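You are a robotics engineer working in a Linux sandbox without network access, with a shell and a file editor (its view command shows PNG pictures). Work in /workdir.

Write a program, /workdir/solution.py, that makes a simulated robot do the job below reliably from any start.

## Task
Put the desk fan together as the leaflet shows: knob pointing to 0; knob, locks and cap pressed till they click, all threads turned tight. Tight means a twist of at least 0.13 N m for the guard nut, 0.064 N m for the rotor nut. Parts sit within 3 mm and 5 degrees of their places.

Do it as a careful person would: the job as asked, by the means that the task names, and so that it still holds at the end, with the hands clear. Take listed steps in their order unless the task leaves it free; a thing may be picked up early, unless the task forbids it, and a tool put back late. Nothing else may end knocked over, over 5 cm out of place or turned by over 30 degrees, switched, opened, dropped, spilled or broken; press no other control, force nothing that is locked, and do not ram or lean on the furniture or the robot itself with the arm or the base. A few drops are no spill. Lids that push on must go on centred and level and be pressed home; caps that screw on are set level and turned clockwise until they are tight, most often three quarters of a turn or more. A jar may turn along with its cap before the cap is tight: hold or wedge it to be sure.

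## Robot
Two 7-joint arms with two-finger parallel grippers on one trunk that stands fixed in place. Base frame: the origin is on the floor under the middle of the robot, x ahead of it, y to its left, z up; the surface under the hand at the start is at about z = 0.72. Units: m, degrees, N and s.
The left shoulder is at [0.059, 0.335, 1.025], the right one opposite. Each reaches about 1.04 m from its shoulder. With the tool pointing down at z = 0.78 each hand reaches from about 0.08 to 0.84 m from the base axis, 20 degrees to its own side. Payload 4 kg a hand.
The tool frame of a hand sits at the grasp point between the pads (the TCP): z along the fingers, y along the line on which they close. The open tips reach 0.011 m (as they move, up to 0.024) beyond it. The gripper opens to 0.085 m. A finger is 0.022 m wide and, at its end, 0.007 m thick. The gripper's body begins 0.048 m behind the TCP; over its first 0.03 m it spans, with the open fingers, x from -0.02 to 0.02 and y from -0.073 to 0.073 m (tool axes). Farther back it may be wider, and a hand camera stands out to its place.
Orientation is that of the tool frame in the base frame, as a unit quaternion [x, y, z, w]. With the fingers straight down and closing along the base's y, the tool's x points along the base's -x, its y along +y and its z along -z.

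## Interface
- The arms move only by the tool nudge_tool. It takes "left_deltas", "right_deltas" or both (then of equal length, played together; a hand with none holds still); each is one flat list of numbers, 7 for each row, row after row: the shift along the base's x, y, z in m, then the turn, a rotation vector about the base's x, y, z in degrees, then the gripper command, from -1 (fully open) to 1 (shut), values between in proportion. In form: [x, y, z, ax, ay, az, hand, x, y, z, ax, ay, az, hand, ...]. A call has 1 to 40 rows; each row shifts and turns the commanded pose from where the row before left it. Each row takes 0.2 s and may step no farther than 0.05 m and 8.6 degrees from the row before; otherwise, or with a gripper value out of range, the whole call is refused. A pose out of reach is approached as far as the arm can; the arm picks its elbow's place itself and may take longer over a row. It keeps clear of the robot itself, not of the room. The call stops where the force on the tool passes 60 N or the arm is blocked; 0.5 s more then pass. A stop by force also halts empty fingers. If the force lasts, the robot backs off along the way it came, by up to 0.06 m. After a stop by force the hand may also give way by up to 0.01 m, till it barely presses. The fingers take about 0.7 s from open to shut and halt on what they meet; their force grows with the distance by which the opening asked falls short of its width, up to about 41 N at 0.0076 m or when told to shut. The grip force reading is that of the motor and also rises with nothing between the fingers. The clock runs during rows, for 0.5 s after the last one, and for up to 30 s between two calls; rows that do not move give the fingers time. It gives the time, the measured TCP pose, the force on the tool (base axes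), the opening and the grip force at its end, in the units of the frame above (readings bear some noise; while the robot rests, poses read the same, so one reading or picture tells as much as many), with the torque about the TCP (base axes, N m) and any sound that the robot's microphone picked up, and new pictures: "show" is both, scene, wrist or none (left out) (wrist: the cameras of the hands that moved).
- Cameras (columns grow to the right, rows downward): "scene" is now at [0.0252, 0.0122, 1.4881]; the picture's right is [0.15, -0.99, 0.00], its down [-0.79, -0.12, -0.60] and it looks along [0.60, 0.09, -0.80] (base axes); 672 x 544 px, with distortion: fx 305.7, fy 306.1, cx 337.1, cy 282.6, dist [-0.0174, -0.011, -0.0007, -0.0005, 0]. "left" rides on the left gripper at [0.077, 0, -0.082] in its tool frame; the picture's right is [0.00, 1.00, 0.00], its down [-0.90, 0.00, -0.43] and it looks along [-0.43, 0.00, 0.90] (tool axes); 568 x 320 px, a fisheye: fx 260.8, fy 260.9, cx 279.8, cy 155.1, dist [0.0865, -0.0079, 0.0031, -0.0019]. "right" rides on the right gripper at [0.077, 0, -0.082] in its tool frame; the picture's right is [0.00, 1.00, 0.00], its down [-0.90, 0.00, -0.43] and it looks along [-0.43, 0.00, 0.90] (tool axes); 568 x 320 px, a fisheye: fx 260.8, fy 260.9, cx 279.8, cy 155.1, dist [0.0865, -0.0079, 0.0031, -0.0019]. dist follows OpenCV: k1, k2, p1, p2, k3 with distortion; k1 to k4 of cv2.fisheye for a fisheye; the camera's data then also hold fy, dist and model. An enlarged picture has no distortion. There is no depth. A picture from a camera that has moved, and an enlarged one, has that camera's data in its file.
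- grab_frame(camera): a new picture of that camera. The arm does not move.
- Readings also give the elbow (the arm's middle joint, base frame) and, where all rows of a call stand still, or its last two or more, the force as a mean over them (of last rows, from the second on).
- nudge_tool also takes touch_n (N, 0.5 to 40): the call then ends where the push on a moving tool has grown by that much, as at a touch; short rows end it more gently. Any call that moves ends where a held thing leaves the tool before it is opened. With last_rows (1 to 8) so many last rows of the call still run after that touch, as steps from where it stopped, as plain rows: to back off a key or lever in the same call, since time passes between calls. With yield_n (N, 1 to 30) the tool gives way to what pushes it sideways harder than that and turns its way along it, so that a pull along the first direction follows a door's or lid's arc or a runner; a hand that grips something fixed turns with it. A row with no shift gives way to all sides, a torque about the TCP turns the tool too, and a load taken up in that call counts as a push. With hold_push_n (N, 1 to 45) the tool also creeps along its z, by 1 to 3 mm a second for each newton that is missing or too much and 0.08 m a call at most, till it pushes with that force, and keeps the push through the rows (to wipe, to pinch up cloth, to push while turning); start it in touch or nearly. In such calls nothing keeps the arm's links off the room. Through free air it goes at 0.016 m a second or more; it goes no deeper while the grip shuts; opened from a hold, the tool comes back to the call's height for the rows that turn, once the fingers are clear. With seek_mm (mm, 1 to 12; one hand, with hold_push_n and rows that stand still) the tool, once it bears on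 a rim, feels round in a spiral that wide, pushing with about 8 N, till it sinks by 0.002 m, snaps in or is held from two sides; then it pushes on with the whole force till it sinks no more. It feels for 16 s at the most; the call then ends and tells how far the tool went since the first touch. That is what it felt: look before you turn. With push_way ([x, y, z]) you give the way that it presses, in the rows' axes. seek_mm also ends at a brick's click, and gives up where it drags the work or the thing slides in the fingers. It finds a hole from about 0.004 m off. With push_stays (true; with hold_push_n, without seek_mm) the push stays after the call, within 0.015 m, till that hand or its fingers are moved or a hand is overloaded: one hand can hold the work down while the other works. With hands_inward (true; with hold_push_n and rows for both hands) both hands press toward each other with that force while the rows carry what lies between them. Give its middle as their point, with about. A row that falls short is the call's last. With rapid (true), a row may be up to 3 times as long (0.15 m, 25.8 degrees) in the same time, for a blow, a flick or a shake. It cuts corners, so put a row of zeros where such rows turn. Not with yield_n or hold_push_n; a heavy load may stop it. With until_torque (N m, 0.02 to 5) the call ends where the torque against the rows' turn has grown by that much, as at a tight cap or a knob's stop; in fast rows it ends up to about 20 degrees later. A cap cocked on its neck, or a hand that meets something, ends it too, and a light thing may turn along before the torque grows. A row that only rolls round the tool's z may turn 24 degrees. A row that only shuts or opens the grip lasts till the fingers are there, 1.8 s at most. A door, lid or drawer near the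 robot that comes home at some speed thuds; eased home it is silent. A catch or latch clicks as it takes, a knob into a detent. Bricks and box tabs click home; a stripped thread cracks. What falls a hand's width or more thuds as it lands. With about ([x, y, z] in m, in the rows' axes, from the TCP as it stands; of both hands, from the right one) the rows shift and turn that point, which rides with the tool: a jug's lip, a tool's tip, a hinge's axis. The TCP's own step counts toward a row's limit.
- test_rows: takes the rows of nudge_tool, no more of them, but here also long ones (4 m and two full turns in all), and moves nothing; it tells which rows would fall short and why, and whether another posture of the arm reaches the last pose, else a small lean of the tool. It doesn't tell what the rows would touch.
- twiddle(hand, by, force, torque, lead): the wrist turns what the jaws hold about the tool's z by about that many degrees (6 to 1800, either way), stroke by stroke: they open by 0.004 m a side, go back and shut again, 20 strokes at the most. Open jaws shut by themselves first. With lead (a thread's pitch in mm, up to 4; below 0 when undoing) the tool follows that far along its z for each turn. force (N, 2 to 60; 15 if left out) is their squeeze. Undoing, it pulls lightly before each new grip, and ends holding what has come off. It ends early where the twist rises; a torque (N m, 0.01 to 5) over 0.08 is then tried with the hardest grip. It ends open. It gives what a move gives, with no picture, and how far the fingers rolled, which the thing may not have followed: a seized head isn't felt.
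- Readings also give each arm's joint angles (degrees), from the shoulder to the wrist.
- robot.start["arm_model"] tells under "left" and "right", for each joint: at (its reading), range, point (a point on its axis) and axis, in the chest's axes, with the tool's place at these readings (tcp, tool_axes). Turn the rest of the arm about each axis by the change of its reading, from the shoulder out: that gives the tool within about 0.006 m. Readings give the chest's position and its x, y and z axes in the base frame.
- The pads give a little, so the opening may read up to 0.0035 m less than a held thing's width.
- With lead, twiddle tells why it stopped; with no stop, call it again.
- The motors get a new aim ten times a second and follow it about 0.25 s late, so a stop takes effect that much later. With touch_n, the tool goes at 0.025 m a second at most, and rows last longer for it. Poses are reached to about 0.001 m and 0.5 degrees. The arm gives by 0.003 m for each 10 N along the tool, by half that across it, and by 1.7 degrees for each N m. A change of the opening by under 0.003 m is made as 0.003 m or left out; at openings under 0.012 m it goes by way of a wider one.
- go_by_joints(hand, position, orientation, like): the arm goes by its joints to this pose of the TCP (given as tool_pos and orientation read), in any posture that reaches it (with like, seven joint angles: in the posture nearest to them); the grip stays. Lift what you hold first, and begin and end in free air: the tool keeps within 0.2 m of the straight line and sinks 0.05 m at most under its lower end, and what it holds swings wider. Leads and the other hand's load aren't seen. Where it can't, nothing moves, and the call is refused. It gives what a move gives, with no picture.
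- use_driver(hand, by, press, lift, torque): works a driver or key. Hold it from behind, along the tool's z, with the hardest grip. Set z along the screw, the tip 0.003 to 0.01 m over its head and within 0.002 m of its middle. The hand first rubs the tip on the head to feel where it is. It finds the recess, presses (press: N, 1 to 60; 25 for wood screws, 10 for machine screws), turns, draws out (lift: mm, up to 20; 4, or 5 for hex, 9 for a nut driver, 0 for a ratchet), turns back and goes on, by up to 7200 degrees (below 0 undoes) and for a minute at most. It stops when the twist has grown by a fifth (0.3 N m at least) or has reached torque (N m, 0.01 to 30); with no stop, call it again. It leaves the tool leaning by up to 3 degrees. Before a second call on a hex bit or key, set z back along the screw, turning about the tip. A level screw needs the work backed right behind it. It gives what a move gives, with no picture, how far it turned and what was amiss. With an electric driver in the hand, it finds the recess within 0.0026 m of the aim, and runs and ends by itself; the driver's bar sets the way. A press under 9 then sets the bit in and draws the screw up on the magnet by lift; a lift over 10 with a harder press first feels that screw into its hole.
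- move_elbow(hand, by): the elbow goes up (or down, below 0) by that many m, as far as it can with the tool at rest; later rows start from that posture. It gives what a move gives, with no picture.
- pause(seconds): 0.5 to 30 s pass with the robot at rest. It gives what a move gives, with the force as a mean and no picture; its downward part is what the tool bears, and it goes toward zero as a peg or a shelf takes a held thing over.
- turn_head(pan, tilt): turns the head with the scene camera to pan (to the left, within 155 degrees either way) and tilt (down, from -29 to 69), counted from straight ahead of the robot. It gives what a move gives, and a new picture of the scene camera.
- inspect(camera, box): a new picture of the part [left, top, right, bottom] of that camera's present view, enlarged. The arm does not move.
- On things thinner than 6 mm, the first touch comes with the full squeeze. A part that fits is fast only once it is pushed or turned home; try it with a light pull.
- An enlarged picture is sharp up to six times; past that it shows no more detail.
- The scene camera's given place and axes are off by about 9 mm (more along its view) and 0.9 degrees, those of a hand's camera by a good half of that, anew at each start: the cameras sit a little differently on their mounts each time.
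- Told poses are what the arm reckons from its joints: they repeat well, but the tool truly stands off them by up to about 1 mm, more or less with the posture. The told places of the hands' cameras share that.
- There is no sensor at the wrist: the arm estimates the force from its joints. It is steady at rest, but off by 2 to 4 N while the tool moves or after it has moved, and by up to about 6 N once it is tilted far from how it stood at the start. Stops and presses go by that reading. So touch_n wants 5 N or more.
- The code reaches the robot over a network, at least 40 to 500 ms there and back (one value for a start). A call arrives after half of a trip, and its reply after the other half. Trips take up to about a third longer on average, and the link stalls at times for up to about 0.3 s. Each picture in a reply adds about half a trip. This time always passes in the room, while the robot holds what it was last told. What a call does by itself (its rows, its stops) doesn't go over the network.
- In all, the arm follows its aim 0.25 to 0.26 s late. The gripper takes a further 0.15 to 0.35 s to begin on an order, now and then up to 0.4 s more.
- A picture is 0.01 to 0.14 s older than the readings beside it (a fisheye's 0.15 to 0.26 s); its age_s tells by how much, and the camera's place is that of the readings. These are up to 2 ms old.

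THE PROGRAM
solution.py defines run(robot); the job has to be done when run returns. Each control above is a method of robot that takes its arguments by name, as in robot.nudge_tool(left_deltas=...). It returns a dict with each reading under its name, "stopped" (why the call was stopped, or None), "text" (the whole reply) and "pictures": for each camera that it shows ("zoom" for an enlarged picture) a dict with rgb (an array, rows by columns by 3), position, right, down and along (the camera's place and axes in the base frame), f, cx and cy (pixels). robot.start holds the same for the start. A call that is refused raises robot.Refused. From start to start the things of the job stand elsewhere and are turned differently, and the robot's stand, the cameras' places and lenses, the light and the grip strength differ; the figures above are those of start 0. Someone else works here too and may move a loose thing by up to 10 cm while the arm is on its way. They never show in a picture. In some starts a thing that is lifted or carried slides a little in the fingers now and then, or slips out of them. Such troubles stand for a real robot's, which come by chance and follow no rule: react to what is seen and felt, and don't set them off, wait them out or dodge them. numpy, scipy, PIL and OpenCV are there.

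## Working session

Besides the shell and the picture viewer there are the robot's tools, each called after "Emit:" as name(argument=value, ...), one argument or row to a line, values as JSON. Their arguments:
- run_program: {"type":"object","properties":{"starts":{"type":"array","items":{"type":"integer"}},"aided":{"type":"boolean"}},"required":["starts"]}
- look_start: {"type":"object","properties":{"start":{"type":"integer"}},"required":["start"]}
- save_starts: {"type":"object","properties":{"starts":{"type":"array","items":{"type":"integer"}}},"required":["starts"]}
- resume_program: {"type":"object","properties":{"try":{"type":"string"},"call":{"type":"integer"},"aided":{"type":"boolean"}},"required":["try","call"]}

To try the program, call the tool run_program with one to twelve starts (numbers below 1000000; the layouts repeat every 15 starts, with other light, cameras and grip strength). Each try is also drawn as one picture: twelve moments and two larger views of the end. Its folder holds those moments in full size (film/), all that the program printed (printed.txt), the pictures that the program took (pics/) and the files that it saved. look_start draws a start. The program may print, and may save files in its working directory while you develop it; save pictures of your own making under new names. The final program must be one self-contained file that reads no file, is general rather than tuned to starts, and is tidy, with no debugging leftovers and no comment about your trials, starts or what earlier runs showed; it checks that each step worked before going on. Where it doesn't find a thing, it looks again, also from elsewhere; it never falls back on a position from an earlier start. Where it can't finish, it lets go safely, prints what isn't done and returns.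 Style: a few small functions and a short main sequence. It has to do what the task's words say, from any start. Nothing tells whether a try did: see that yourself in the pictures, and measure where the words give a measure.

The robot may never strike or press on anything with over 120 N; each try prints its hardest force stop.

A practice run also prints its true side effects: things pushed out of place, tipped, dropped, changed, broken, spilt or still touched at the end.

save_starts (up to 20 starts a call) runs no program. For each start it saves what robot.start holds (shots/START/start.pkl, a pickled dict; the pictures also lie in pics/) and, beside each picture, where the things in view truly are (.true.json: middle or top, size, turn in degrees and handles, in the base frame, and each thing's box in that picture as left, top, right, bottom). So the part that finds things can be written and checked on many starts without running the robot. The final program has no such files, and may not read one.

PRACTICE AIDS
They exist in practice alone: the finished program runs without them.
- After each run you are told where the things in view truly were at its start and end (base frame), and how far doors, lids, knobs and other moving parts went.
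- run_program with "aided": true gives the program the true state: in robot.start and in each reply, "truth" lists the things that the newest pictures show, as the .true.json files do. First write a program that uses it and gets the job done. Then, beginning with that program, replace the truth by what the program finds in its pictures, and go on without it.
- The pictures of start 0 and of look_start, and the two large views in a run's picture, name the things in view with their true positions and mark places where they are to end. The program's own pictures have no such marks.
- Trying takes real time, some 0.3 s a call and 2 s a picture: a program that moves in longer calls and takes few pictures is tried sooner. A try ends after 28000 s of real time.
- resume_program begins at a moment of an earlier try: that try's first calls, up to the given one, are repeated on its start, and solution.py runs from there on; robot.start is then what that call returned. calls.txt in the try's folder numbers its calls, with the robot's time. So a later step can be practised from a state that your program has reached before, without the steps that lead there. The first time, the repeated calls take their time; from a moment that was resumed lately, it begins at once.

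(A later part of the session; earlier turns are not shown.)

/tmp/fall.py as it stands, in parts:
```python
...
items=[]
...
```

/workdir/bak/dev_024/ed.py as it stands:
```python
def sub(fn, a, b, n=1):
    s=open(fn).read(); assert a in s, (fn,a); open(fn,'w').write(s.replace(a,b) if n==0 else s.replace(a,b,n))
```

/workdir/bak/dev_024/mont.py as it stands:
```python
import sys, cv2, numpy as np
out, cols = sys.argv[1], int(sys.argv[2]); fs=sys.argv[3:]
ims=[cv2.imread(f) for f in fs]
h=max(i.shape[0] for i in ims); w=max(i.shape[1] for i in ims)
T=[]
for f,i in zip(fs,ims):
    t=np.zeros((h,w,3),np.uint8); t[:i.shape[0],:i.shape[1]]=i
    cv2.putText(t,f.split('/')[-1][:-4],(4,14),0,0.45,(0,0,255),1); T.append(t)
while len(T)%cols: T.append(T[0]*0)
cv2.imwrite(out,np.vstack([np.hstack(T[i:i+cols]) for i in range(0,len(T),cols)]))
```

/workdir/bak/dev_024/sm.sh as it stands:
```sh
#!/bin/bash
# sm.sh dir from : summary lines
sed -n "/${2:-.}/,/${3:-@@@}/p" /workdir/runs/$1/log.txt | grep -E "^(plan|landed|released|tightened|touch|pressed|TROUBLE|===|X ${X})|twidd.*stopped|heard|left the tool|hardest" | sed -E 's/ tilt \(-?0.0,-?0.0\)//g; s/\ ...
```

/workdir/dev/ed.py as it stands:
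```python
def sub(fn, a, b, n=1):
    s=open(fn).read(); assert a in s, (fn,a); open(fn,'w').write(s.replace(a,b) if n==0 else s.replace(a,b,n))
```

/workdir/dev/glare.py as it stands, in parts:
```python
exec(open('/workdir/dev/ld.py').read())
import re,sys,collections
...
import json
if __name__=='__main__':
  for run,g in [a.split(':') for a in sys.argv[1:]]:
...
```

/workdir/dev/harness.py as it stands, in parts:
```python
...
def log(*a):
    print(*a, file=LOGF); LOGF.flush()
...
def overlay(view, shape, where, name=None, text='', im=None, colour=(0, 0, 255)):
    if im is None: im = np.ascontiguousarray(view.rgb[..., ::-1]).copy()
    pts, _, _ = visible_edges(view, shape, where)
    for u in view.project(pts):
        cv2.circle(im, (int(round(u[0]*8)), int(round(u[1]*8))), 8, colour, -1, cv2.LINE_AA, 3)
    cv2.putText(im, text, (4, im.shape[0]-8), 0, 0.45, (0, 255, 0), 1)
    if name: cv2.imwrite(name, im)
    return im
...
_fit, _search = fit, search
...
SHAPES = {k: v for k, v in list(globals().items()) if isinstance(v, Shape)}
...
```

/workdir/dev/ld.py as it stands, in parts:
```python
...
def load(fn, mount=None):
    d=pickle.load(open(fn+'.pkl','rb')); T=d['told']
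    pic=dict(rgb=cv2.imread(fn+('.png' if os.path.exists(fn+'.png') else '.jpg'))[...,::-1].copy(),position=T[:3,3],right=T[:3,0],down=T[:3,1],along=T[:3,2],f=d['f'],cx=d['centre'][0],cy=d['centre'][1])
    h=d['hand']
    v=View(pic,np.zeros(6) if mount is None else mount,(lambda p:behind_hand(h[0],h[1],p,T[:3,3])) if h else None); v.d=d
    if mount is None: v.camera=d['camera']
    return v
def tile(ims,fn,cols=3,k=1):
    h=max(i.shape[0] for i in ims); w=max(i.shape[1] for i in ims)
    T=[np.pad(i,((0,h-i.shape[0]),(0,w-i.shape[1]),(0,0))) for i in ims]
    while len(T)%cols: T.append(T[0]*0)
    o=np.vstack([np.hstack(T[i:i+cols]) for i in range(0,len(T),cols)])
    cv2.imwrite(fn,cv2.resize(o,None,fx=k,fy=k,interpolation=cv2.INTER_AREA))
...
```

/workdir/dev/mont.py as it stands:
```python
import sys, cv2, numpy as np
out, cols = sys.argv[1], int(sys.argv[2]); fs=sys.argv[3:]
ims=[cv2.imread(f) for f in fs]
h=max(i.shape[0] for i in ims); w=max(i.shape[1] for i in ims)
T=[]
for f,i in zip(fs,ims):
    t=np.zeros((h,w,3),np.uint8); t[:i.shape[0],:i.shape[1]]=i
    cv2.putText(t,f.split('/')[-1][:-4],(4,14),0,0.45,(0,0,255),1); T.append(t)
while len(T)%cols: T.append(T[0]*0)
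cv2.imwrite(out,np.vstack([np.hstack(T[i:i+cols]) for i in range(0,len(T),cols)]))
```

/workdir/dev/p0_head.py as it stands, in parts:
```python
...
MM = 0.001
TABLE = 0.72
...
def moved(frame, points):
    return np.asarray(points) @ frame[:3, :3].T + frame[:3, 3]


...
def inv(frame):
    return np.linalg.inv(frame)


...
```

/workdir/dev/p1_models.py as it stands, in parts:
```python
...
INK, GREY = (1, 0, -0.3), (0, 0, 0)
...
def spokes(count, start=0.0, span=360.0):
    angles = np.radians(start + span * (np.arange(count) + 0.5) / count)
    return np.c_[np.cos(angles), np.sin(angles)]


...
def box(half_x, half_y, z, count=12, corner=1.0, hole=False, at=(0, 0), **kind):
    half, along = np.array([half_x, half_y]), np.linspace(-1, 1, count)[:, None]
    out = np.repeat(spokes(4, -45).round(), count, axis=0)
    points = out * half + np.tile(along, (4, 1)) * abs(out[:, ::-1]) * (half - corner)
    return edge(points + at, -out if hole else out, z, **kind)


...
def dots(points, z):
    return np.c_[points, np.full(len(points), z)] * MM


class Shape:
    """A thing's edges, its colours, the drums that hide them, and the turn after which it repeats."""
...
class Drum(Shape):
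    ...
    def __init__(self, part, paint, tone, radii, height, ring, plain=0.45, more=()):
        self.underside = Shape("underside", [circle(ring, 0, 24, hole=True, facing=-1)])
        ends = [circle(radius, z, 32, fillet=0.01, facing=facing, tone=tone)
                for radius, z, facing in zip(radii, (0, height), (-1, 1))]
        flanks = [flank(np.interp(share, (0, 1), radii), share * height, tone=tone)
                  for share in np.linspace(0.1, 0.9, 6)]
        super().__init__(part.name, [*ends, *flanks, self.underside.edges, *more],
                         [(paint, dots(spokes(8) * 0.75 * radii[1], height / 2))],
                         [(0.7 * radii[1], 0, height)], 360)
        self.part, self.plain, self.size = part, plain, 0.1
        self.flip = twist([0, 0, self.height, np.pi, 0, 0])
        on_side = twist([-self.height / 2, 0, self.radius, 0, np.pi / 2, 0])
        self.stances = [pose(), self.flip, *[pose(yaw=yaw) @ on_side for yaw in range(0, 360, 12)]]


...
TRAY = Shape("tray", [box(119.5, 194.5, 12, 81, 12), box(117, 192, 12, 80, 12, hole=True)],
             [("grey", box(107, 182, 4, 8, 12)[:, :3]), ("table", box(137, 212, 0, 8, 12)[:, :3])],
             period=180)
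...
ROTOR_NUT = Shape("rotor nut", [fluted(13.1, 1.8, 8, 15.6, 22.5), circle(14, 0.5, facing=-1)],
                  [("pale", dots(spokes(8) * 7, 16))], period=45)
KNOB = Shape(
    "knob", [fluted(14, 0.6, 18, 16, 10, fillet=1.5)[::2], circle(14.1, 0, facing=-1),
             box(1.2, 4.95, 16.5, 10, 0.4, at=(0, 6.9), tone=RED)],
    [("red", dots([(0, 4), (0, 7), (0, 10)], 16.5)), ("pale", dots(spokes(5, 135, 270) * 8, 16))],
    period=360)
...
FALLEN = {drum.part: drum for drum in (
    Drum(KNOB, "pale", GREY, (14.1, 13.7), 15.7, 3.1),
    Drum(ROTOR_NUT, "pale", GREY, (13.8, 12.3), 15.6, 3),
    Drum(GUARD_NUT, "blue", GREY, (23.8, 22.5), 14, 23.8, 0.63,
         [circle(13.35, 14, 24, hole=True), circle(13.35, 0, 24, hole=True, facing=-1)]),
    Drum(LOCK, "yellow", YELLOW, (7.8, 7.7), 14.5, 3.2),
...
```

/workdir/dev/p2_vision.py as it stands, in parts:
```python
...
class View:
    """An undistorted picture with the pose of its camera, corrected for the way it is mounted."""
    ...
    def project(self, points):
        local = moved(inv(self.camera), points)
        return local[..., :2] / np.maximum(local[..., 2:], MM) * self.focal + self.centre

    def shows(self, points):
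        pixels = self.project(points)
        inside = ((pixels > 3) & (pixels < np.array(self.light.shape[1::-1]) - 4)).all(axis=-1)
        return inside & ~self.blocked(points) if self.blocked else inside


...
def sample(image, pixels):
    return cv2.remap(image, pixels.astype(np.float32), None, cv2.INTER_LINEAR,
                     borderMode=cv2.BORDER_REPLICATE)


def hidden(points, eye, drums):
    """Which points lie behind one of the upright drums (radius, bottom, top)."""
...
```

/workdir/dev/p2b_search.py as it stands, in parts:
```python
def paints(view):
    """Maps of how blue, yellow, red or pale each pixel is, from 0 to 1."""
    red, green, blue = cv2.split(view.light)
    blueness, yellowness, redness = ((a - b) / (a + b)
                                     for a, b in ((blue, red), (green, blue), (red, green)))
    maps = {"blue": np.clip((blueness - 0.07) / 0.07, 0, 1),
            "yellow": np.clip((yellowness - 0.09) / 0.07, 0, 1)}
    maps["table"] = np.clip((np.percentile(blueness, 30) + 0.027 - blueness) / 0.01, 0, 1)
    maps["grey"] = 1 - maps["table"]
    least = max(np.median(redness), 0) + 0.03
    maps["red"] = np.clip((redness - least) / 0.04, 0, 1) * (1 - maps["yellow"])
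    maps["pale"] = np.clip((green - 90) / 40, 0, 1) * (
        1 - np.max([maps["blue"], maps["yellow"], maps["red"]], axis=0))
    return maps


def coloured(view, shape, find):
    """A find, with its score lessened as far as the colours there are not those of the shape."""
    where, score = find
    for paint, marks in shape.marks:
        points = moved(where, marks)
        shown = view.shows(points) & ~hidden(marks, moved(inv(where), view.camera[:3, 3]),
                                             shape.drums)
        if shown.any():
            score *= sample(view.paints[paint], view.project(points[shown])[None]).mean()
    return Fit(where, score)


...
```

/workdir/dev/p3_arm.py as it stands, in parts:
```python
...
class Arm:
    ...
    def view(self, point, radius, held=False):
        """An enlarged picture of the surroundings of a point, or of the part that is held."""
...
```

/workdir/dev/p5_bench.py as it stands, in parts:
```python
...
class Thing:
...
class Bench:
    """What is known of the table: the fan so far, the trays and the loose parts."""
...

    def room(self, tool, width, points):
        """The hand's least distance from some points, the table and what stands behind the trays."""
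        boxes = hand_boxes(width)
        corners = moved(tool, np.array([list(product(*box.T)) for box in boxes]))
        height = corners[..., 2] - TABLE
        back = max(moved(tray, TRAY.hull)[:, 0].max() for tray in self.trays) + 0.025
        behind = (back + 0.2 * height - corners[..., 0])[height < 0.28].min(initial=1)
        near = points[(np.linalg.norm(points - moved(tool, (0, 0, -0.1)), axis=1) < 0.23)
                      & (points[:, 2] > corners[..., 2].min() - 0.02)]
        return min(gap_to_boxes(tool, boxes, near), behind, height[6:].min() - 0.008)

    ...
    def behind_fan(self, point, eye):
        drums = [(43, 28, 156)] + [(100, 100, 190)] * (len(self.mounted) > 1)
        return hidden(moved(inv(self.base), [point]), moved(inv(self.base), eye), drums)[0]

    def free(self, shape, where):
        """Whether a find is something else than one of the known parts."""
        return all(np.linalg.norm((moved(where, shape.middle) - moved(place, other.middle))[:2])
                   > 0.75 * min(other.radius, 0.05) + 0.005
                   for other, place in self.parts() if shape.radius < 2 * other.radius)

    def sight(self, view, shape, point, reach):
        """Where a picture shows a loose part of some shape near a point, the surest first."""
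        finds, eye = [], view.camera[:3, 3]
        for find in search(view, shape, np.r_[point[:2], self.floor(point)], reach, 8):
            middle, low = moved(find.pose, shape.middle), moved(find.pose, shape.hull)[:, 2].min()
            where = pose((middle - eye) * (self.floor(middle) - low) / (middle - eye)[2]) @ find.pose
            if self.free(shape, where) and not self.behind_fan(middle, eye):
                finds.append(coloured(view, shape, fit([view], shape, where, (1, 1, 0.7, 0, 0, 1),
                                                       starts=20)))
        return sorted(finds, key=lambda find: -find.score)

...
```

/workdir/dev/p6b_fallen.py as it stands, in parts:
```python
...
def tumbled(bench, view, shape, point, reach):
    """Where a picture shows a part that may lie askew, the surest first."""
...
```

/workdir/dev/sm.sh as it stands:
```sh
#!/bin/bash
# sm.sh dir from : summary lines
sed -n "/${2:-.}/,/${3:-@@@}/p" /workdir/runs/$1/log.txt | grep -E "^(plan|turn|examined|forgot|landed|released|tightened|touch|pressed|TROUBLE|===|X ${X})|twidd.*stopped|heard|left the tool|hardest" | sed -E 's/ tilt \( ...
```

```bash
cd /workdir/dev; W=170 ./sm.sh 029_start111 | head -90; grep -E "^(TRUE|tumbled)" ../runs/029_start111/log.txt | head -20 | cut -c1-250
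```

```text
plan knob cost 0.24 right open 42 lean 20 roll 55 -48 room 11.0 5.7 seat yaw 0 at (726.7,-155.9,724.0) yaw -0.7
  #80 146s nudge r   heard: thud stopped in row 6 (right hand): the held thing left the tool; the commanded pose is now the measured one
TROUBLE the part slipped out of the fingers
examined knob (760.9,-130.8,738.2) yaw -144.1 tilt (-46.4,-33.6) tilt 90 score 0.75 ring 0.97 end -0.03 False
examined knob (761.0,-130.8,738.2) yaw -143.9 tilt (-46.3,-33.7) tilt 90 score 0.74 ring 0.97 end -0.03 False
plan turn knob 5.0 right lean 20 roll 20 width 28 at (761.0,-130.8,738.2) yaw -143.9 tilt (-46.3,-33.7)
turn 0 to lean 20 roll -40 room 11 (646.7,-154.6,738.4) yaw -201.8 tilt (-53.2,21.3)
examined knob (646.9,-153.7,737.7) yaw -202.4 tilt (-53.0,21.9) tilt 90 score 0.72 ring 0.92 end -0.57 False
plan turn knob 0.0 right lean -30 roll 139 width 28 at (646.9,-153.7,737.7) yaw -202.4 tilt (-53.0,21.9)
turn 90 to lean 60 roll -61 room 3 (639.4,-151.6,724.4) yaw -42.0 tilt (-0.3,-0.4)
examined knob (637.5,-149.8,723.9) yaw 62.5 tilt 0 score 0.80 ring 0.07 end 0.99 True
plan knob cost 0.97 right open 42 lean 20 roll 96 -68 room 14.2 3.6 seat yaw 0 at (637.5,-149.8,723.9) yaw 62.5
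landed knob (0, 0) 0.8 off [ 0.4 -0.1]
released knob (0.3,0.3,1.0) yaw 0.4 tilt (0.1,0.3)
touch knob -0.8 lean 0
  #196 351s nudge r   heard: snap
pressed knob [-0.4 -0.6 -2.1] [-1. -0. 26.] N clicks 1
=== s0 call 201 t=357
plan rear guard cost 0.05 left open 20 lean 0 roll -3 33 room 99.8 51.8 seat yaw 90 at (498.3,299.0,724.0) yaw 4.6
landed rear guard (0, 0) 0.9 off [-0.1 -0.4]
released rear guard (-0.1,0.1,0.6) yaw -0.1 tilt (-0.0,0.1)
=== s1 call 230 t=404
plan guard nut cost 0.56 left open 61 lean 0 roll 89 -5 room 6.1 4.1 seat yaw -30 at (657.8,223.0,724.0) yaw 3.2
landed guard nut (0, 0) 8.8 off [ 0.6 -0.2]
released guard nut (-0.1,0.3,8.4) yaw 0.1 tilt (-0.1,-0.3)
  #259 638s twidd l   541.0 strokes: 6 stopped: the twist at the wrist rose to the torque asked for
tightened (-0.2,0.2,0.3) yaw -9.6 tilt (-0.1,-0.1)
=== s2 call 267 t=646
plan rotor cost 0.02 left open 56 lean 20 roll 18 7 room 35.0 13.9 seat yaw 90 at (693.1,349.2,724.2) yaw 49.5
landed rotor (0, 0) 23.5 off [0.4 0.2]
landed rotor (0, 0) 0.1 off [-0.2  0.3]
released rotor (0.1,0.4,-0.0) yaw 0.0 tilt (-0.4,0.5)
=== s3 call 301 t=687
plan rotor nut cost 0.48 left open 42 lean 10 roll -73 7 room 15.1 3.9 seat yaw -210 at (732.7,228.8,724.0) yaw 8.1
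landed rotor nut (0, 0) 5.1 off [-0.2  0.1]
released rotor nut (0.0,0.3,4.9) yaw -1.6 tilt (0.1,-0.4)
  #334 913s twidd l   541.0 strokes: 6 stopped: the twist at the wrist rose to the torque asked for
tightened (-0.2,0.2,-0.7) yaw -1.8 tilt (-0.0,-0.1)
=== s4 call 342 t=921
plan front guard cost 0.01 right open 66 lean 10 roll 3 -12 room 93.7 16.8 seat yaw 90 at (493.2,-229.7,724.4) yaw 1.2
  #355 944s nudge r   heard: thud stopped in row 7 (right hand): the held thing left the tool; the commanded pose is now the measured one
TROUBLE the part slipped out of the fingers
plan front guard cost 0.01 right open 66 lean 10 roll 4 -12 room 93.9 16.8 seat yaw 90 at (493.1,-229.0,724.6) yaw 2.6
landed front guard (0, 0) 0.0 off [ 0.7 -0.2]
released front guard (0.4,-0.1,0.1) yaw -0.2 tilt (0.4,0.0)
=== s5 call 396 t=998
plan lock cost 0.02 right open 30 lean 20 roll -3 22 room 4.1 4.5 seat yaw -225 at (642.6,-307.7,724.0) yaw -0.0
landed lock (0, 0) 1.1 off [0.5 0.4]
released lock (0.7,-0.1,1.1) yaw 0.1 tilt (-0.2,-0.3)
touch lock -0.3 lean 0
  #431 1072s nudge r   heard: snap
pressed lock [ 0.2  0.3 -1.9] [-0. -1. 18.] N clicks 1
=== s6 call 436 t=1077
plan lock cost 0.41 right open 30 lean 20 roll 14 -77 room 9.6 3.5 seat yaw 30 at (633.9,-272.9,724.0) yaw -0.0
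landed lock (0, 0) 0.6 off [0.5 0.5]
released lock (0.6,0.5,1.1) yaw 0.0 tilt (-0.4,0.0)
touch lock -0.3 lean 10
  #471 1152s nudge r   heard: snap
pressed lock [ 0.3 -0.2 -1.8] [-1. -1. 22.] N clicks 1
=== s7 call 476 t=1157
plan lock cost 0.84 left open 30 lean 30 roll -15 -79 room 16.4 3.9 seat yaw 45 at (625.1,-233.1,723.9) yaw 0.0
landed lock (0, 0) 1.2 off [ 0.2 -0.1]
released lock (0.2,-0.1,1.6) yaw 0.1 tilt (-0.5,0.9)
touch lock -0.8 lean 10
  #514 1229s nudge l   heard: snap
pressed lock [-0.9  0.5 -2.5] [-3.  2. 22.] N clicks 1
=== s8 call 519 t=1234
plan lock cost 0.86 left open 30 lean 30 roll 11 -8 room 32.0 4.5 seat yaw 75 at (672.7,-203.1,724.0) yaw -0.0
landed lock (0, 0) 1.0 off [ 0.7 -0.4]
released lock (0.7,-0.5,1.6) yaw -0.1 tilt (-0.7,0.6)
touch lock -0.8 lean 20
  #555 1285s nudge l   heard: snap
pressed lock [ 0.   0.3 -2.2] [-1.  0. 18.] N clicks 1
=== s9 call 560 t=1291
plan cap cost 0.37 right open 56 lean 10 roll -7 -12 room 13.1 3.1 seat yaw -255 at (738.9,-257.5,724.0) yaw -0.0
TROUBLE the cap is not where it was
forgot cap (739.5,-257.8,722.2) yaw -0.0 0.01
examined cap (683.7,-293.4,723.7) yaw 0.0 tilt 0 score 0.77 ring 0.09 end 0.92 True
plan cap cost 0.37 right open 56 lean 10 roll -4 -12 room 12.0 3.1 seat yaw -255 at (683.7,-293.4,723.7) yaw 0.0
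landed cap (0, 0) 0.5 off [0.  0.2]
released cap (0.3,0.0,0.8) yaw 0.2 tilt (0.5,0.1)
touch cap 0.0 lean 10
  #615 1374s nudge r   heard: snap
pressed cap [ 0.2  0.2 -1.1] [-1. -0. 10.] N clicks 1
=== s10 call 619 t=1378
tumbled knob ('(760.4,-130.3,738.2) yaw -144.0 tilt (-46.3,-33.7)', 0.87) ('(827.0,-34.4,720.0) yaw -0.1 tilt (0.0,0.0)', 0.55) ('(829.4,-54.7,734.5) yaw -193.4 tilt (-55.7,13.3)', 0.53)
tumbled knob ('(761.0,-130.4,738.2) yaw -143.8 tilt (-46.2,-33.9)', 0.75) ('(769.9,-115.3,738.0) yaw -144.5 tilt (-46.6,-33.3)', 0.48) ('(742.1,-127.2,738.1) yaw -227.8 tilt (-38.4,42.5)', 0.36)
tumbled knob ('(760.9,-130.8,738.2) yaw -144.1 tilt (-46.4,-33.6)', 0.75) ('(770.2,-116.2,738.0) yaw -144.3 tilt (-46.5,-33.4)', 0.46) ('(748.3,-112.3,738.0) yaw -73.5 tilt (16.2,-54.9)', 0.34)
TRUE (' fan base', [0.564, 0.043], 0.72, -77.0, 0) ('peed knob', [0.754, -0.134], 0.723, -54.0, 90)
tumbled knob ('(761.0,-130.3,738.9) yaw -144.0 tilt (-46.3,-33.7)', 0.77) ('(772.3,-128.1,738.1) yaw -178.0 tilt (-57.3,-2.0)', 0.4) ('(739.2,-112.3,738.0) yaw -84.4 tilt (5.6,-57.0)', 0.33)
tumbled knob ('(761.0,-130.8,738.2) yaw -143.9 tilt (-46.3,-33.7)', 0.74) ('(769.8,-115.5,738.0) yaw -144.0 tilt (-46.3,-33.7)', 0.45) ('(773.2,-158.5,738.0) yaw -178.9 tilt (-57.3,-1.1)', 0.64)
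TRUE (' fan base', [0.564, 0.043], 0.72, -77.0, 0) ('peed knob', [0.754, -0.134], 0.723, -54.0, 90)
tumbled knob ('(646.9,-153.7,737.7) yaw -202.4 tilt (-53.0,21.9)', 0.72) ('(656.3,-179.0,737.9) yaw 62.0 tilt (26.8,50.4)', 0.41) ('(628.9,-128.0,737.9) yaw -118.8 tilt (-27.6,-50.2)', 0.28)
TRUE (' fan base', [0.564, 0.043], 0.72, -77.0, 0) ('peed knob', [0.639, -0.149], 0.72, -112.0, 90)
tumbled knob ('(637.6,-149.9,723.7) yaw 0.1 tilt (0.0,0.0)', 0.8) ('(624.4,-145.3,736.4) yaw -192.7 tilt (-55.2,12.5)', 0.37) ('(630.0,-137.9,736.0) yaw -237.6 tilt (-30.4,47.5)', 0.41)
TRUE (' fan base', [0.564, 0.043], 0.72, -77.0, 0) ('peed knob', [0.638, -0.151], 0.724, 63.0, 0)
TRUE (' fan base', [0.564, 0.043], 0.72, -77.0, 0) ('peed knob', [0.484, 0.025], 0.749, -77.0, 0)
TRUE (' fan base', [0.564, 0.043], 0.72, -77.0, 0) ('peed knob', [0.484, 0.025], 0.748, -77.0, 0)
TRUE (' fan base', [0.564, 0.043], 0.72, -77.0, 0) ('fan guard', [0.603, 0.052], 0.82, -77.0, 0)
TRUE (' fan base', [0.564, 0.043], 0.72, -77.0, 0) ('fan guard', [0.603, 0.052], 0.82, -77.0, 0)
TRUE (' fan base', [0.564, 0.043], 0.72, -77.0, 0) ('guard nut', [0.603, 0.052], 0.833, 163.0, 0)
TRUE (' fan base', [0.564, 0.045], 0.72, -81.0, 0) ('guard nut', [0.603, 0.052], 0.825, 153.0, 0)
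TRUE (' fan base', [0.564, 0.045], 0.72, -81.0, 0) ('fan rotor', [0.603, 0.052], 0.842, -81.0, 0)
TRUE (' fan base', [0.564, 0.045], 0.72, -81.0, 0) ('fan rotor', [0.603, 0.052], 0.842, -81.0, 0)
TRUE (' fan base', [0.564, 0.045], 0.72, -81.0, 0) ('rotor nut', [0.603, 0.052], 0.874, -23.0, 0)
```

```bash
cd /workdir/runs/029_start111; grep -E "^fit f00(89|9[0-9])|^fit f010" log.txt | cut -c1-100 | head -40; ls v009* v010*png
```

```text
fit f0095_11_knob 0.82 (760.2,-130.2,738.0) yaw -143.7 tilt (-46.2,-33.9) moved [0.2, -0.1, -0.0] 0.
fit f0095_12_knob 0.87 (760.3,-130.3,738.2) yaw -143.9 tilt (-46.3,-33.7) moved [0.4, -0.1, 0.2] -0.
fit f0095_13_knob 0.87 (760.4,-130.3,738.2) yaw -144.0 tilt (-46.3,-33.7) moved [0.0, -0.0, -0.0] -0
fit f0095_14_knob 0.57 (827.0,-34.4,720.0) yaw -0.1 tilt (0.0,0.0) moved [-0.0, 0.0, -0.0] -0.0
fit f0095_15_knob 0.55 (827.0,-33.9,719.7) yaw -0.1 tilt (-1.5,-0.9) moved [-0.1, 0.4, -0.3] 0.0
fit f0095_16_knob 0.52 (829.4,-55.1,734.1) yaw -192.3 tilt (-56.0,12.2) moved [0.1, 0.1, 0.0] 0.0
fit f0095_17_knob 0.56 (829.4,-54.8,734.5) yaw -193.1 tilt (-55.7,13.0) moved [0.1, 0.5, 0.4] 0.7
fit f0095_18_knob 0.56 (829.4,-54.7,734.5) yaw -193.4 tilt (-55.7,13.3) moved [0.0, 0.1, 0.0] 0.0
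fit f0098_19_knob 0.75 (761.0,-130.4,738.2) yaw -143.8 tilt (-46.2,-33.9) moved [0.0, -0.0, 0.1] 0.0
fit f0098_20_knob 0.77 (761.0,-130.5,739.2) yaw -143.7 tilt (-46.2,-33.9) moved [0.1, -0.0, 1.1] 0.9
fit f0098_21_knob 0.48 (769.9,-115.3,738.0) yaw -144.5 tilt (-46.6,-33.3) moved [0.0, -0.1, 0.0] 0.0
fit f0098_22_knob 0.48 (769.8,-115.3,738.1) yaw -144.2 tilt (-46.5,-33.5) moved [-0.1, -0.1, 0.0] 0.
fit f0098_23_knob 0.36 (742.1,-127.2,738.1) yaw -227.8 tilt (-38.4,42.5) moved [-0.0, -0.0, 0.0] 0.0
fit f0098_24_knob 0.25 (742.5,-126.7,737.6) yaw -225.9 tilt (-39.9,41.1) moved [0.4, 0.4, -0.5] -1.8
fit f0102_25_knob 0.75 (760.9,-130.8,738.2) yaw -144.1 tilt (-46.4,-33.6) moved [0.0, -0.0, 0.1] 0.0
fit f0102_26_knob 0.77 (760.9,-130.7,738.9) yaw -144.0 tilt (-46.4,-33.6) moved [0.1, 0.0, 0.8] 0.7
fit f0102_27_knob 0.46 (770.2,-116.2,738.0) yaw -144.3 tilt (-46.5,-33.4) moved [-0.0, 0.0, -0.0] 0.
fit f0102_28_knob 0.46 (770.3,-116.4,737.5) yaw -144.5 tilt (-46.7,-33.3) moved [0.1, -0.2, -0.6] 1.
fit f0102_29_knob 0.34 (748.3,-112.3,738.0) yaw -73.5 tilt (16.2,-54.9) moved [-0.0, 0.0, -0.0] 0.0
fit f0102_30_knob 0.36 (748.2,-111.8,738.8) yaw -70.5 tilt (19.1,-54.0) moved [-0.2, 0.6, 0.8] 0.6
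fit f0102_31_underside 0.97 (761.0,-130.7,738.2) yaw -144.1 tilt (-46.4,-33.6) moved [0.1, 0.1, -0.0
fit f0106_32_knob 0.71 (760.9,-130.4,738.2) yaw -144.0 tilt (-46.4,-33.7) moved [0.0, 0.0, 0.1] 0.0
fit f0106_33_knob 0.76 (761.0,-130.3,738.8) yaw -144.0 tilt (-46.3,-33.7) moved [0.1, 0.1, 0.7] 0.1
fit f0106_34_knob 0.77 (761.0,-130.3,738.9) yaw -144.0 tilt (-46.3,-33.7) moved [0.0, 0.0, 0.2] 0.0
fit f0106_35_knob 0.40 (772.3,-128.1,738.1) yaw -178.0 tilt (-57.3,-2.0) moved [-0.1, 0.0, 0.0] 0.0
fit f0106_36_knob 0.40 (772.0,-128.1,738.1) yaw -177.2 tilt (-57.2,-2.8) moved [-0.3, 0.0, 0.1] -0.0
fit f0106_37_knob 0.33 (739.2,-112.3,738.0) yaw -84.4 tilt (5.6,-57.0) moved [-0.0, -0.0, 0.0] 0.0
fit f0106_38_knob 0.33 (739.1,-112.3,738.2) yaw -84.5 tilt (5.5,-57.0) moved [-0.0, 0.0, 0.2] -0.0
v0091.pkl
v0091.png
v0093.pkl
v0093.png
v0095.pkl
v0095.png
v0098.pkl
v0098.png
v0102.png
v0106.png
```

```bash
cd /workdir/runs/029_start111; python3 /workdir/dev/mont.py /tmp/m.png 2 f0095_14_knob.jpg f0095_18_knob.jpg f0098_21_knob.jpg f0102_31_underside.jpg
```

```text
(no output)
```

View /tmp/m.png

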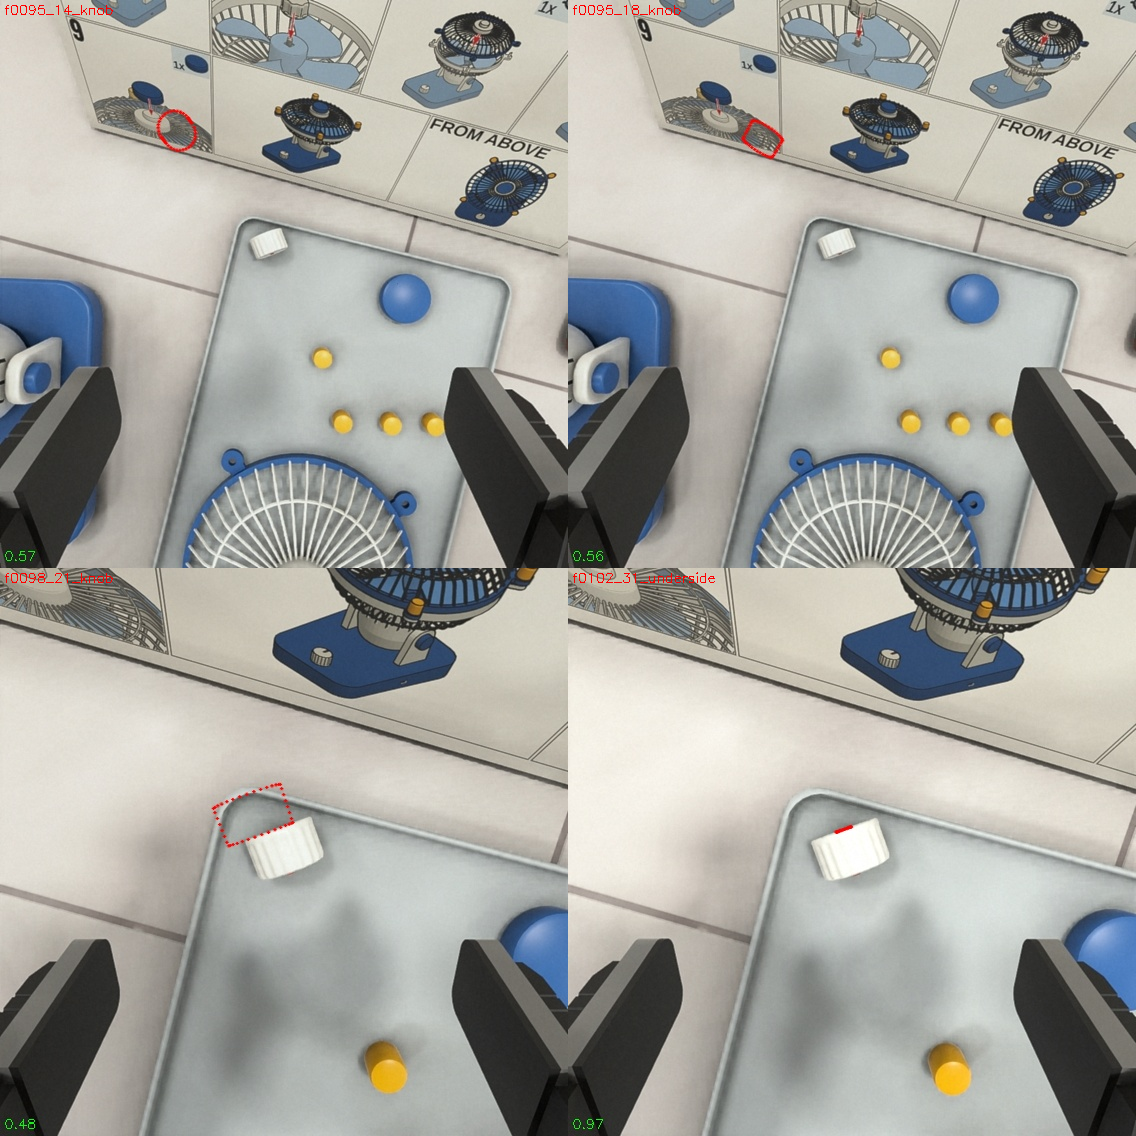

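```bash
cd /workdir/dev; cat > /tmp/ed3.py <<'EOF'
exec(open('/workdir/dev/ed.py').read())
f='p5_bench.py'
sub(f,'''    def room(self, tool''','''    def back(self):
        """How far ahead the table is free: the leaflet stands behind the trays."""
        return max(moved(tray, TRAY.hull)[:, 0].max() for tray in self.trays) + 0.025

    def room(self, tool''')
sub(f,'''        back = max(moved(tray, TRAY.hull)[:, 0].max() for tray in self.trays) + 0.025
        behind = (back + 0.2''','''        behind = (self.back() + 0.2''')
sub(f,'some points, the table and what stands behind the trays.','some points, the table and the leaflet.')
sub(f,'if self.free(shape, where) and not self.behind_fan(middle, eye):','if self.free(shape, where) and middle[0] < self.back() and not self.behind_fan(middle, eye):')
EOF
python3 /tmp/ed3.py; cat > /tmp/mir.py <<'EOF'
exec(open('/workdir/dev/ld.py').read())
from multiprocessing import Pool
def state(fn):
    d=pickle.load(open(fn,'rb')); b=Bench.__new__(Bench); b.__dict__.update(d)
    b.loose=[Thing(SHAPES[k],T) for k,T in d['loose']]; b.mounted=[(SHAPES[k],T) for k,T in d['mounted']]; return b
def job(run):
    b=state(run+'/state_survey.pkl'); out=[]; ims=[]
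    vs=[f[:-4] for f in sorted(glob.glob(run+'/v*.pkl')) if int(f[-8:-4])<=b.n][-4:]
    for fn in vs:
        v=load(fn); p=v.camera[:3,3]+v.camera[:3,2]*(TABLE-v.camera[2,3])/v.camera[2,2]
        for D in FALLEN.values():
            f=tumbled(b,v,D,p,0.13)
            if f and f[0].score>0.42:
                im=overlay(v,D,f[0].pose); q=v.project(moved(f[0].pose,D.middle)).astype(int).clip(60,508)
                im=cv2.resize(im[q[1]-60:q[1]+60,q[0]-60:q[0]+60],(160,160)); cv2.putText(im,f'{D.name[:7]} {f[0].score:.2f}',(3,15),0,.5,(0,0,255),1); ims.append((f[0].score,im))
    return ims
if __name__=='__main__':
    cv2.setNumThreads(1)
    r=sorted(sum(Pool(os.cpu_count()).map(job,sorted(glob.glob('/workdir/runs/024_start*'))),[]),key=lambda x:-x[0]); print(len(r))
    tile([x[1] for x in r[:40]],'/tmp/m.png',8)
EOF
nproc; time OMP_NUM_THREADS=1 OPENBLAS_NUM_THREADS=1 python3 /tmp/mir.py
```

```text
2
103
real	1m48.971s
user	2m56.503s
sys	0m4.947s
```

View /tmp/m.png

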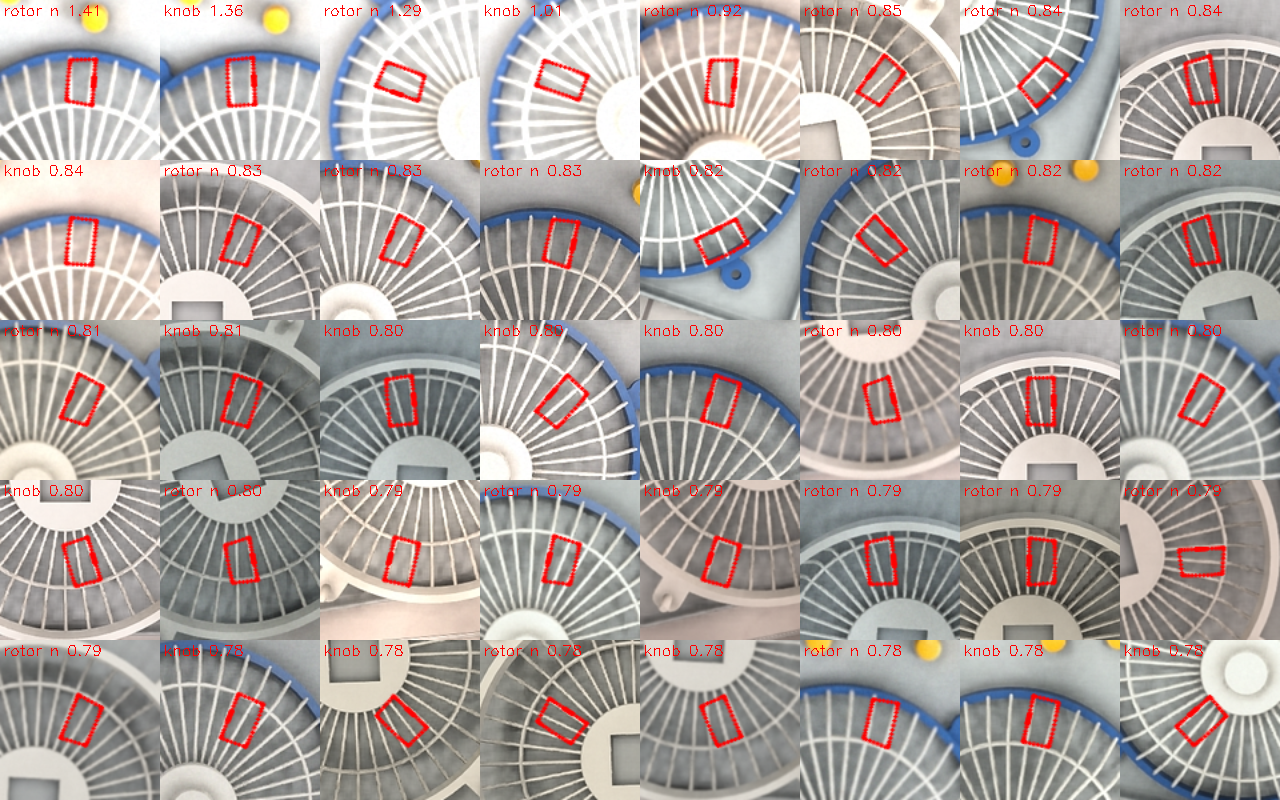

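```bash
cd /workdir/dev; cat > /tmp/ed4.py <<'EOF'
exec(open('/workdir/dev/ed.py').read())
f='p2b_search.py'
sub(f,'''    return maps
''','''    ridges = cv2.morphologyEx(np.log(green), cv2.MORPH_TOPHAT, np.ones((7, 7)))
    maps["solid"] = np.clip((0.14 - cv2.dilate(ridges, np.ones((9, 9)))) / 0.06, 0, 1)
    return maps
''')
sub(f,'how blue, yellow, red or pale each pixel is,','how blue, yellow, red, pale or free of wires each pixel is,')
f='p1_models.py'
sub(f,'''                         [(paint, dots(spokes(8) * 0.75 * radii[1], height / 2))],
''','''                         [(paint, dots(spokes(8) * 0.75 * radii[1], height / 2))]
                         + [("solid", dots(spokes(8) * 5, height / 2))] * (paint == "pale"),
''')
sub(f,'[(0.7 * radii[1], 0, height)], 360)','[(0.7 * radii[1], 0, height)], 360)')
f='p2b_search.py'
sub(f,'''        shown = view.shows(points) & ~hidden(marks, moved(inv(where), view.camera[:3, 3]),
                                             shape.drums)
''','''        shown = view.shows(points)
        if shape.part is shape:
            shown &= ~hidden(marks, moved(inv(where), view.camera[:3, 3]), shape.drums)
''')
EOF
python3 /tmp/ed4.py; cat > /tmp/fall2.py <<'EOF'
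src=open('/tmp/fall.py').read()
exec(src[:src.index('ims=[]')])
res={}
for fn,s,c,tilt in items:
    if s not in (KNOB,ROTOR_NUT): continue
    v=load(fn); D=FALLEN[s]; far=np.linalg.norm(v.camera[:3,3]-c)>0.3
    if not v.shows(c) or c[2]>0.755: continue
    if not far:
        k=np.linalg.norm(v.camera[:3,3]-c)/v.focal/(0.45*MM); im=cv2.resize(v.rgb,None,fx=k,fy=k,interpolation=cv2.INTER_AREA); pad=(568-im.shape[0])//2
        T=v.camera; v=View(dict(rgb=cv2.copyMakeBorder(im,pad,pad,pad,pad,cv2.BORDER_REPLICATE),position=T[:3,3],right=T[:3,0],down=T[:3,1],along=T[:3,2],f=v.focal*k,cx=(v.centre[0]+.5)*k-.5+pad,cy=(v.centre[1]+.5)*k-.5+pad))
    f=_search(v,D,np.r_[c[:2]+[.004,-.003],.724],0.02,8)[0]
    ridges = cv2.dilate(cv2.morphologyEx(np.log(v.light[...,1]), cv2.MORPH_TOPHAT, np.ones((7, 7))),np.ones((9,9)))
    r=sample(ridges,v.project(moved(f.pose,D.marks[1][1]))[None])
    res.setdefault((s.name,tilt//45*45,far),[]).append('%.2f/%.2f'%(f.score,np.median(r)))
for k,x in res.items(): print(k,*x)
EOF
python3 /tmp/fall2.py; time OMP_NUM_THREADS=1 OPENBLAS_NUM_THREADS=1 python3 /tmp/mir.py
```

```text
('knob', 90, np.True_) 0.80/0.03
('knob', 90, np.False_) 0.75/0.02 0.65/0.03 0.75/0.04 0.82/0.05
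('knob', 180, np.True_) 0.95/0.01 0.95/0.01
('knob', 180, np.False_) 0.87/0.01 0.86/0.01 0.89/0.00
('rotor nut', 90, np.True_) 0.79/0.07 0.68/0.07
('rotor nut', 90, np.False_) 0.73/0.03
('rotor nut', 135, np.True_) 0.58/0.01
('knob', 0, np.False_) 0.82/0.01 0.75/0.02 0.74/0.01 0.94/0.00 0.55/0.01 0.67/0.01 0.69/0.01 0.71/0.01 0.83/0.01 0.55/0.01
('rotor nut', 0, np.False_) 0.65/0.01 0.59/0.01 0.61/0.01 0.54/0.01 0.52/0.01 0.53/0.00 0.63/0.01 0.52/0.01
99
real	1m46.405s
user	2m52.208s
sys	0m4.626s
```

View /tmp/m.png

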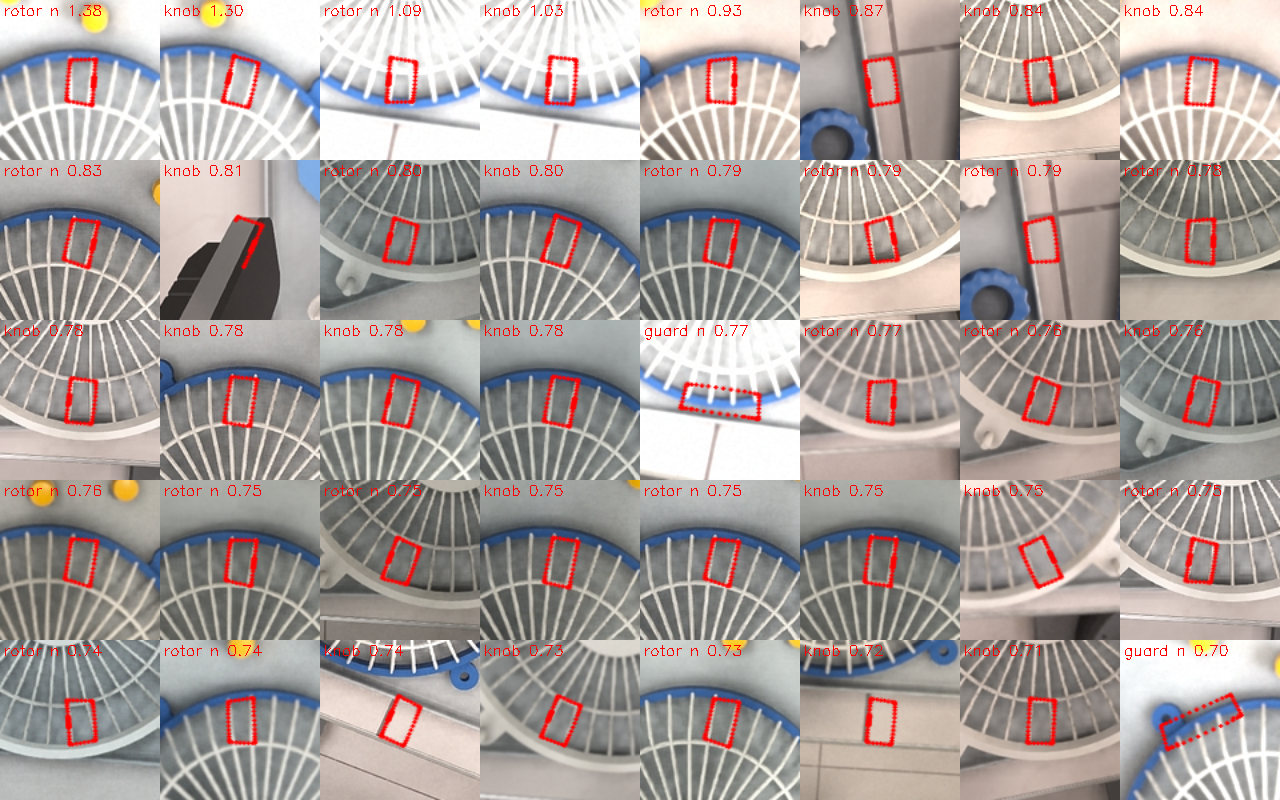

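```bash
cd /workdir/dev; cat > /tmp/ed5.py <<'EOF'
exec(open('/workdir/dev/ed.py').read())
f='p2b_search.py'
s=open(f).read(); i=s.index('    ridges = '); j=s.index('    return maps')
s=s[:i]+'''    span = int(np.clip(0.04 * view.focal / (view.camera[2, 3] - TABLE), 20, 150))
    blobs = cv2.morphologyEx(np.log(cv2.medianBlur(view.rgb[..., 2].copy(), 9) + np.float32(25)),
                             cv2.MORPH_TOPHAT, np.ones((span, span)))
    maps["bright"] = np.clip((blobs - 0.03) / 0.05, 0, 1) * maps["pale"]
'''+s[j:]
s=s.replace('red, pale or free of wires each pixel is,','red, pale or bright each pixel is,')
open(f,'w').write(s)
f='p1_models.py'
sub(f,'''[(paint, dots(spokes(8) * 0.75 * radii[1], height / 2))]
                         + [("solid", dots(spokes(8) * 5, height / 2))] * (paint == "pale"),
''','''[(paint, dots(spokes(8) * 0.7 * radii[1], height / 2))],
''')
sub(f,'"pale", GREY','"bright", GREY',0)
sub(f,'np.linspace(0.1, 0.9, 6)]','np.linspace(0.1, 0.9, 12)]')
sub(f,'[*ends, *flanks, self.underside.edges, *more]','[*ends, *flanks, *more]')
EOF
python3 /tmp/ed5.py; sed -i 's/^    ridges = .*/    ridges=v.paints["bright"]/; s/D.marks\[1\]\[1\]/D.marks[0][1]/; s/np.median(r)/r.mean()/' /tmp/fall2.py; python3 /tmp/fall2.py; time OMP_NUM_THREADS=1 OPENBLAS_NUM_THREADS=1 python3 /tmp/mir.py
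```

```text
('knob', 90, np.True_) 0.84/1.00
('knob', 90, np.False_) 0.74/1.00 0.76/1.00 0.79/1.00 0.86/1.00
('knob', 180, np.True_) 0.92/1.00 0.93/1.00
('knob', 180, np.False_) 0.81/1.00 0.86/1.00 0.82/1.00
('rotor nut', 90, np.True_) 0.78/1.00 0.73/1.00
('rotor nut', 90, np.False_) 0.63/1.00
('rotor nut', 135, np.True_) 0.54/1.00
('knob', 0, np.False_) 0.82/1.00 0.77/1.00 0.81/1.00 0.86/0.80 0.59/0.92 0.72/1.00 0.73/1.00 0.69/1.00 0.86/1.00 0.56/0.88
('rotor nut', 0, np.False_) 0.69/1.00 0.55/1.00 0.53/1.00 0.54/1.00 0.53/1.00 0.47/1.00 0.68/1.00 0.54/1.00
91
real	1m36.337s
user	2m38.845s
sys	0m3.346s
```

View /tmp/m.png

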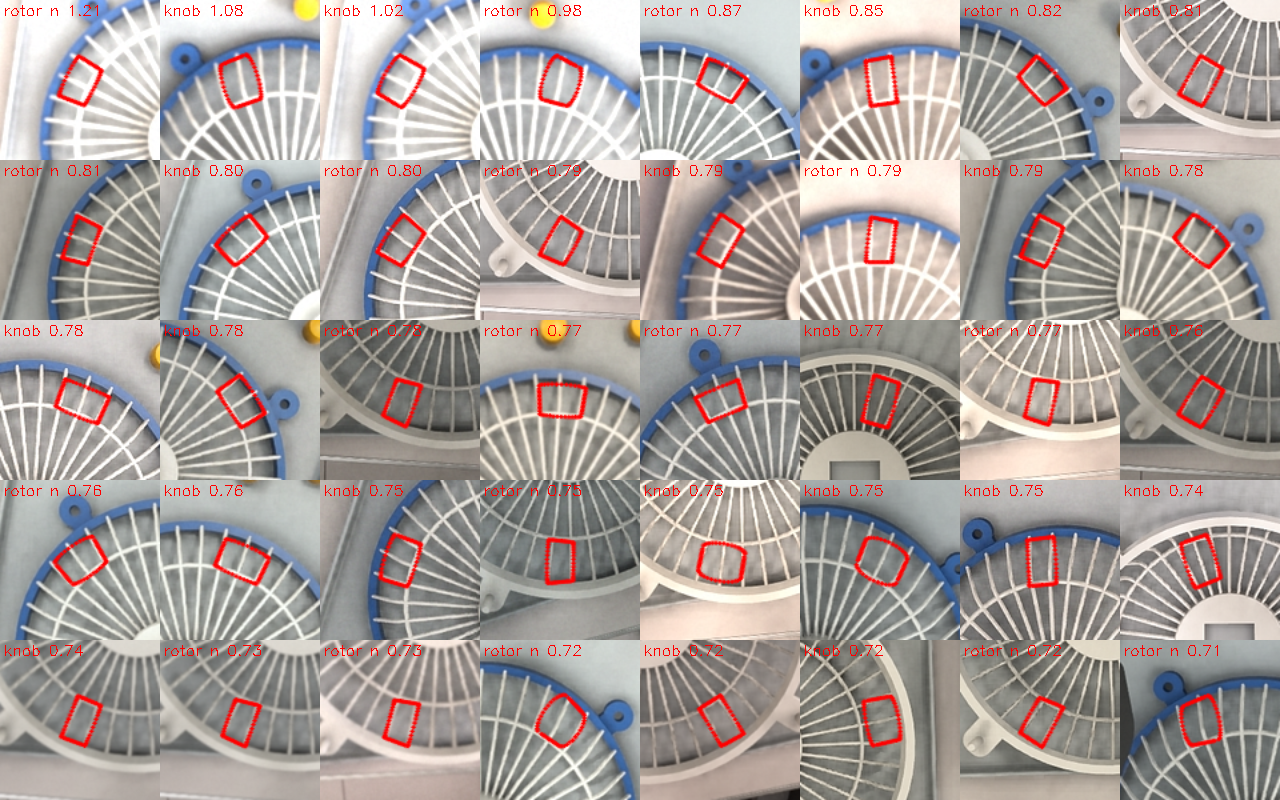

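```bash
cd /workdir/runs/029_start111; cat > /tmp/br.py <<'EOF'
exec(open('/workdir/dev/ld.py').read())
R='/workdir/runs/029_start111/'
d=pickle.load(open(R+'state_s0.pkl','rb'))
S=Shape('s',[box(60,24,28,14),box(60,14,85,14)])
ims=[]
for n in ('0091','0201'):
    fs=sorted(glob.glob(R+f'v{n[:3]}*.pkl')); fn=[f for f in fs if int(f[-8:-4])<=int(n)][-1][:-4]
    v=load(R+'v0091' if n=='0091' else R+'v0200'); ims.append(overlay(v,S,d['base']))
tile(ims,'/tmp/m.png',2)
EOF
ls v019* v020*; python3 /tmp/br.py
```

```text
v0200.pkl
v0200.png
v0201.pkl
v0201.png
v0206.pkl
v0206.pngls: cannot access 'v019*': No such file or directory
```

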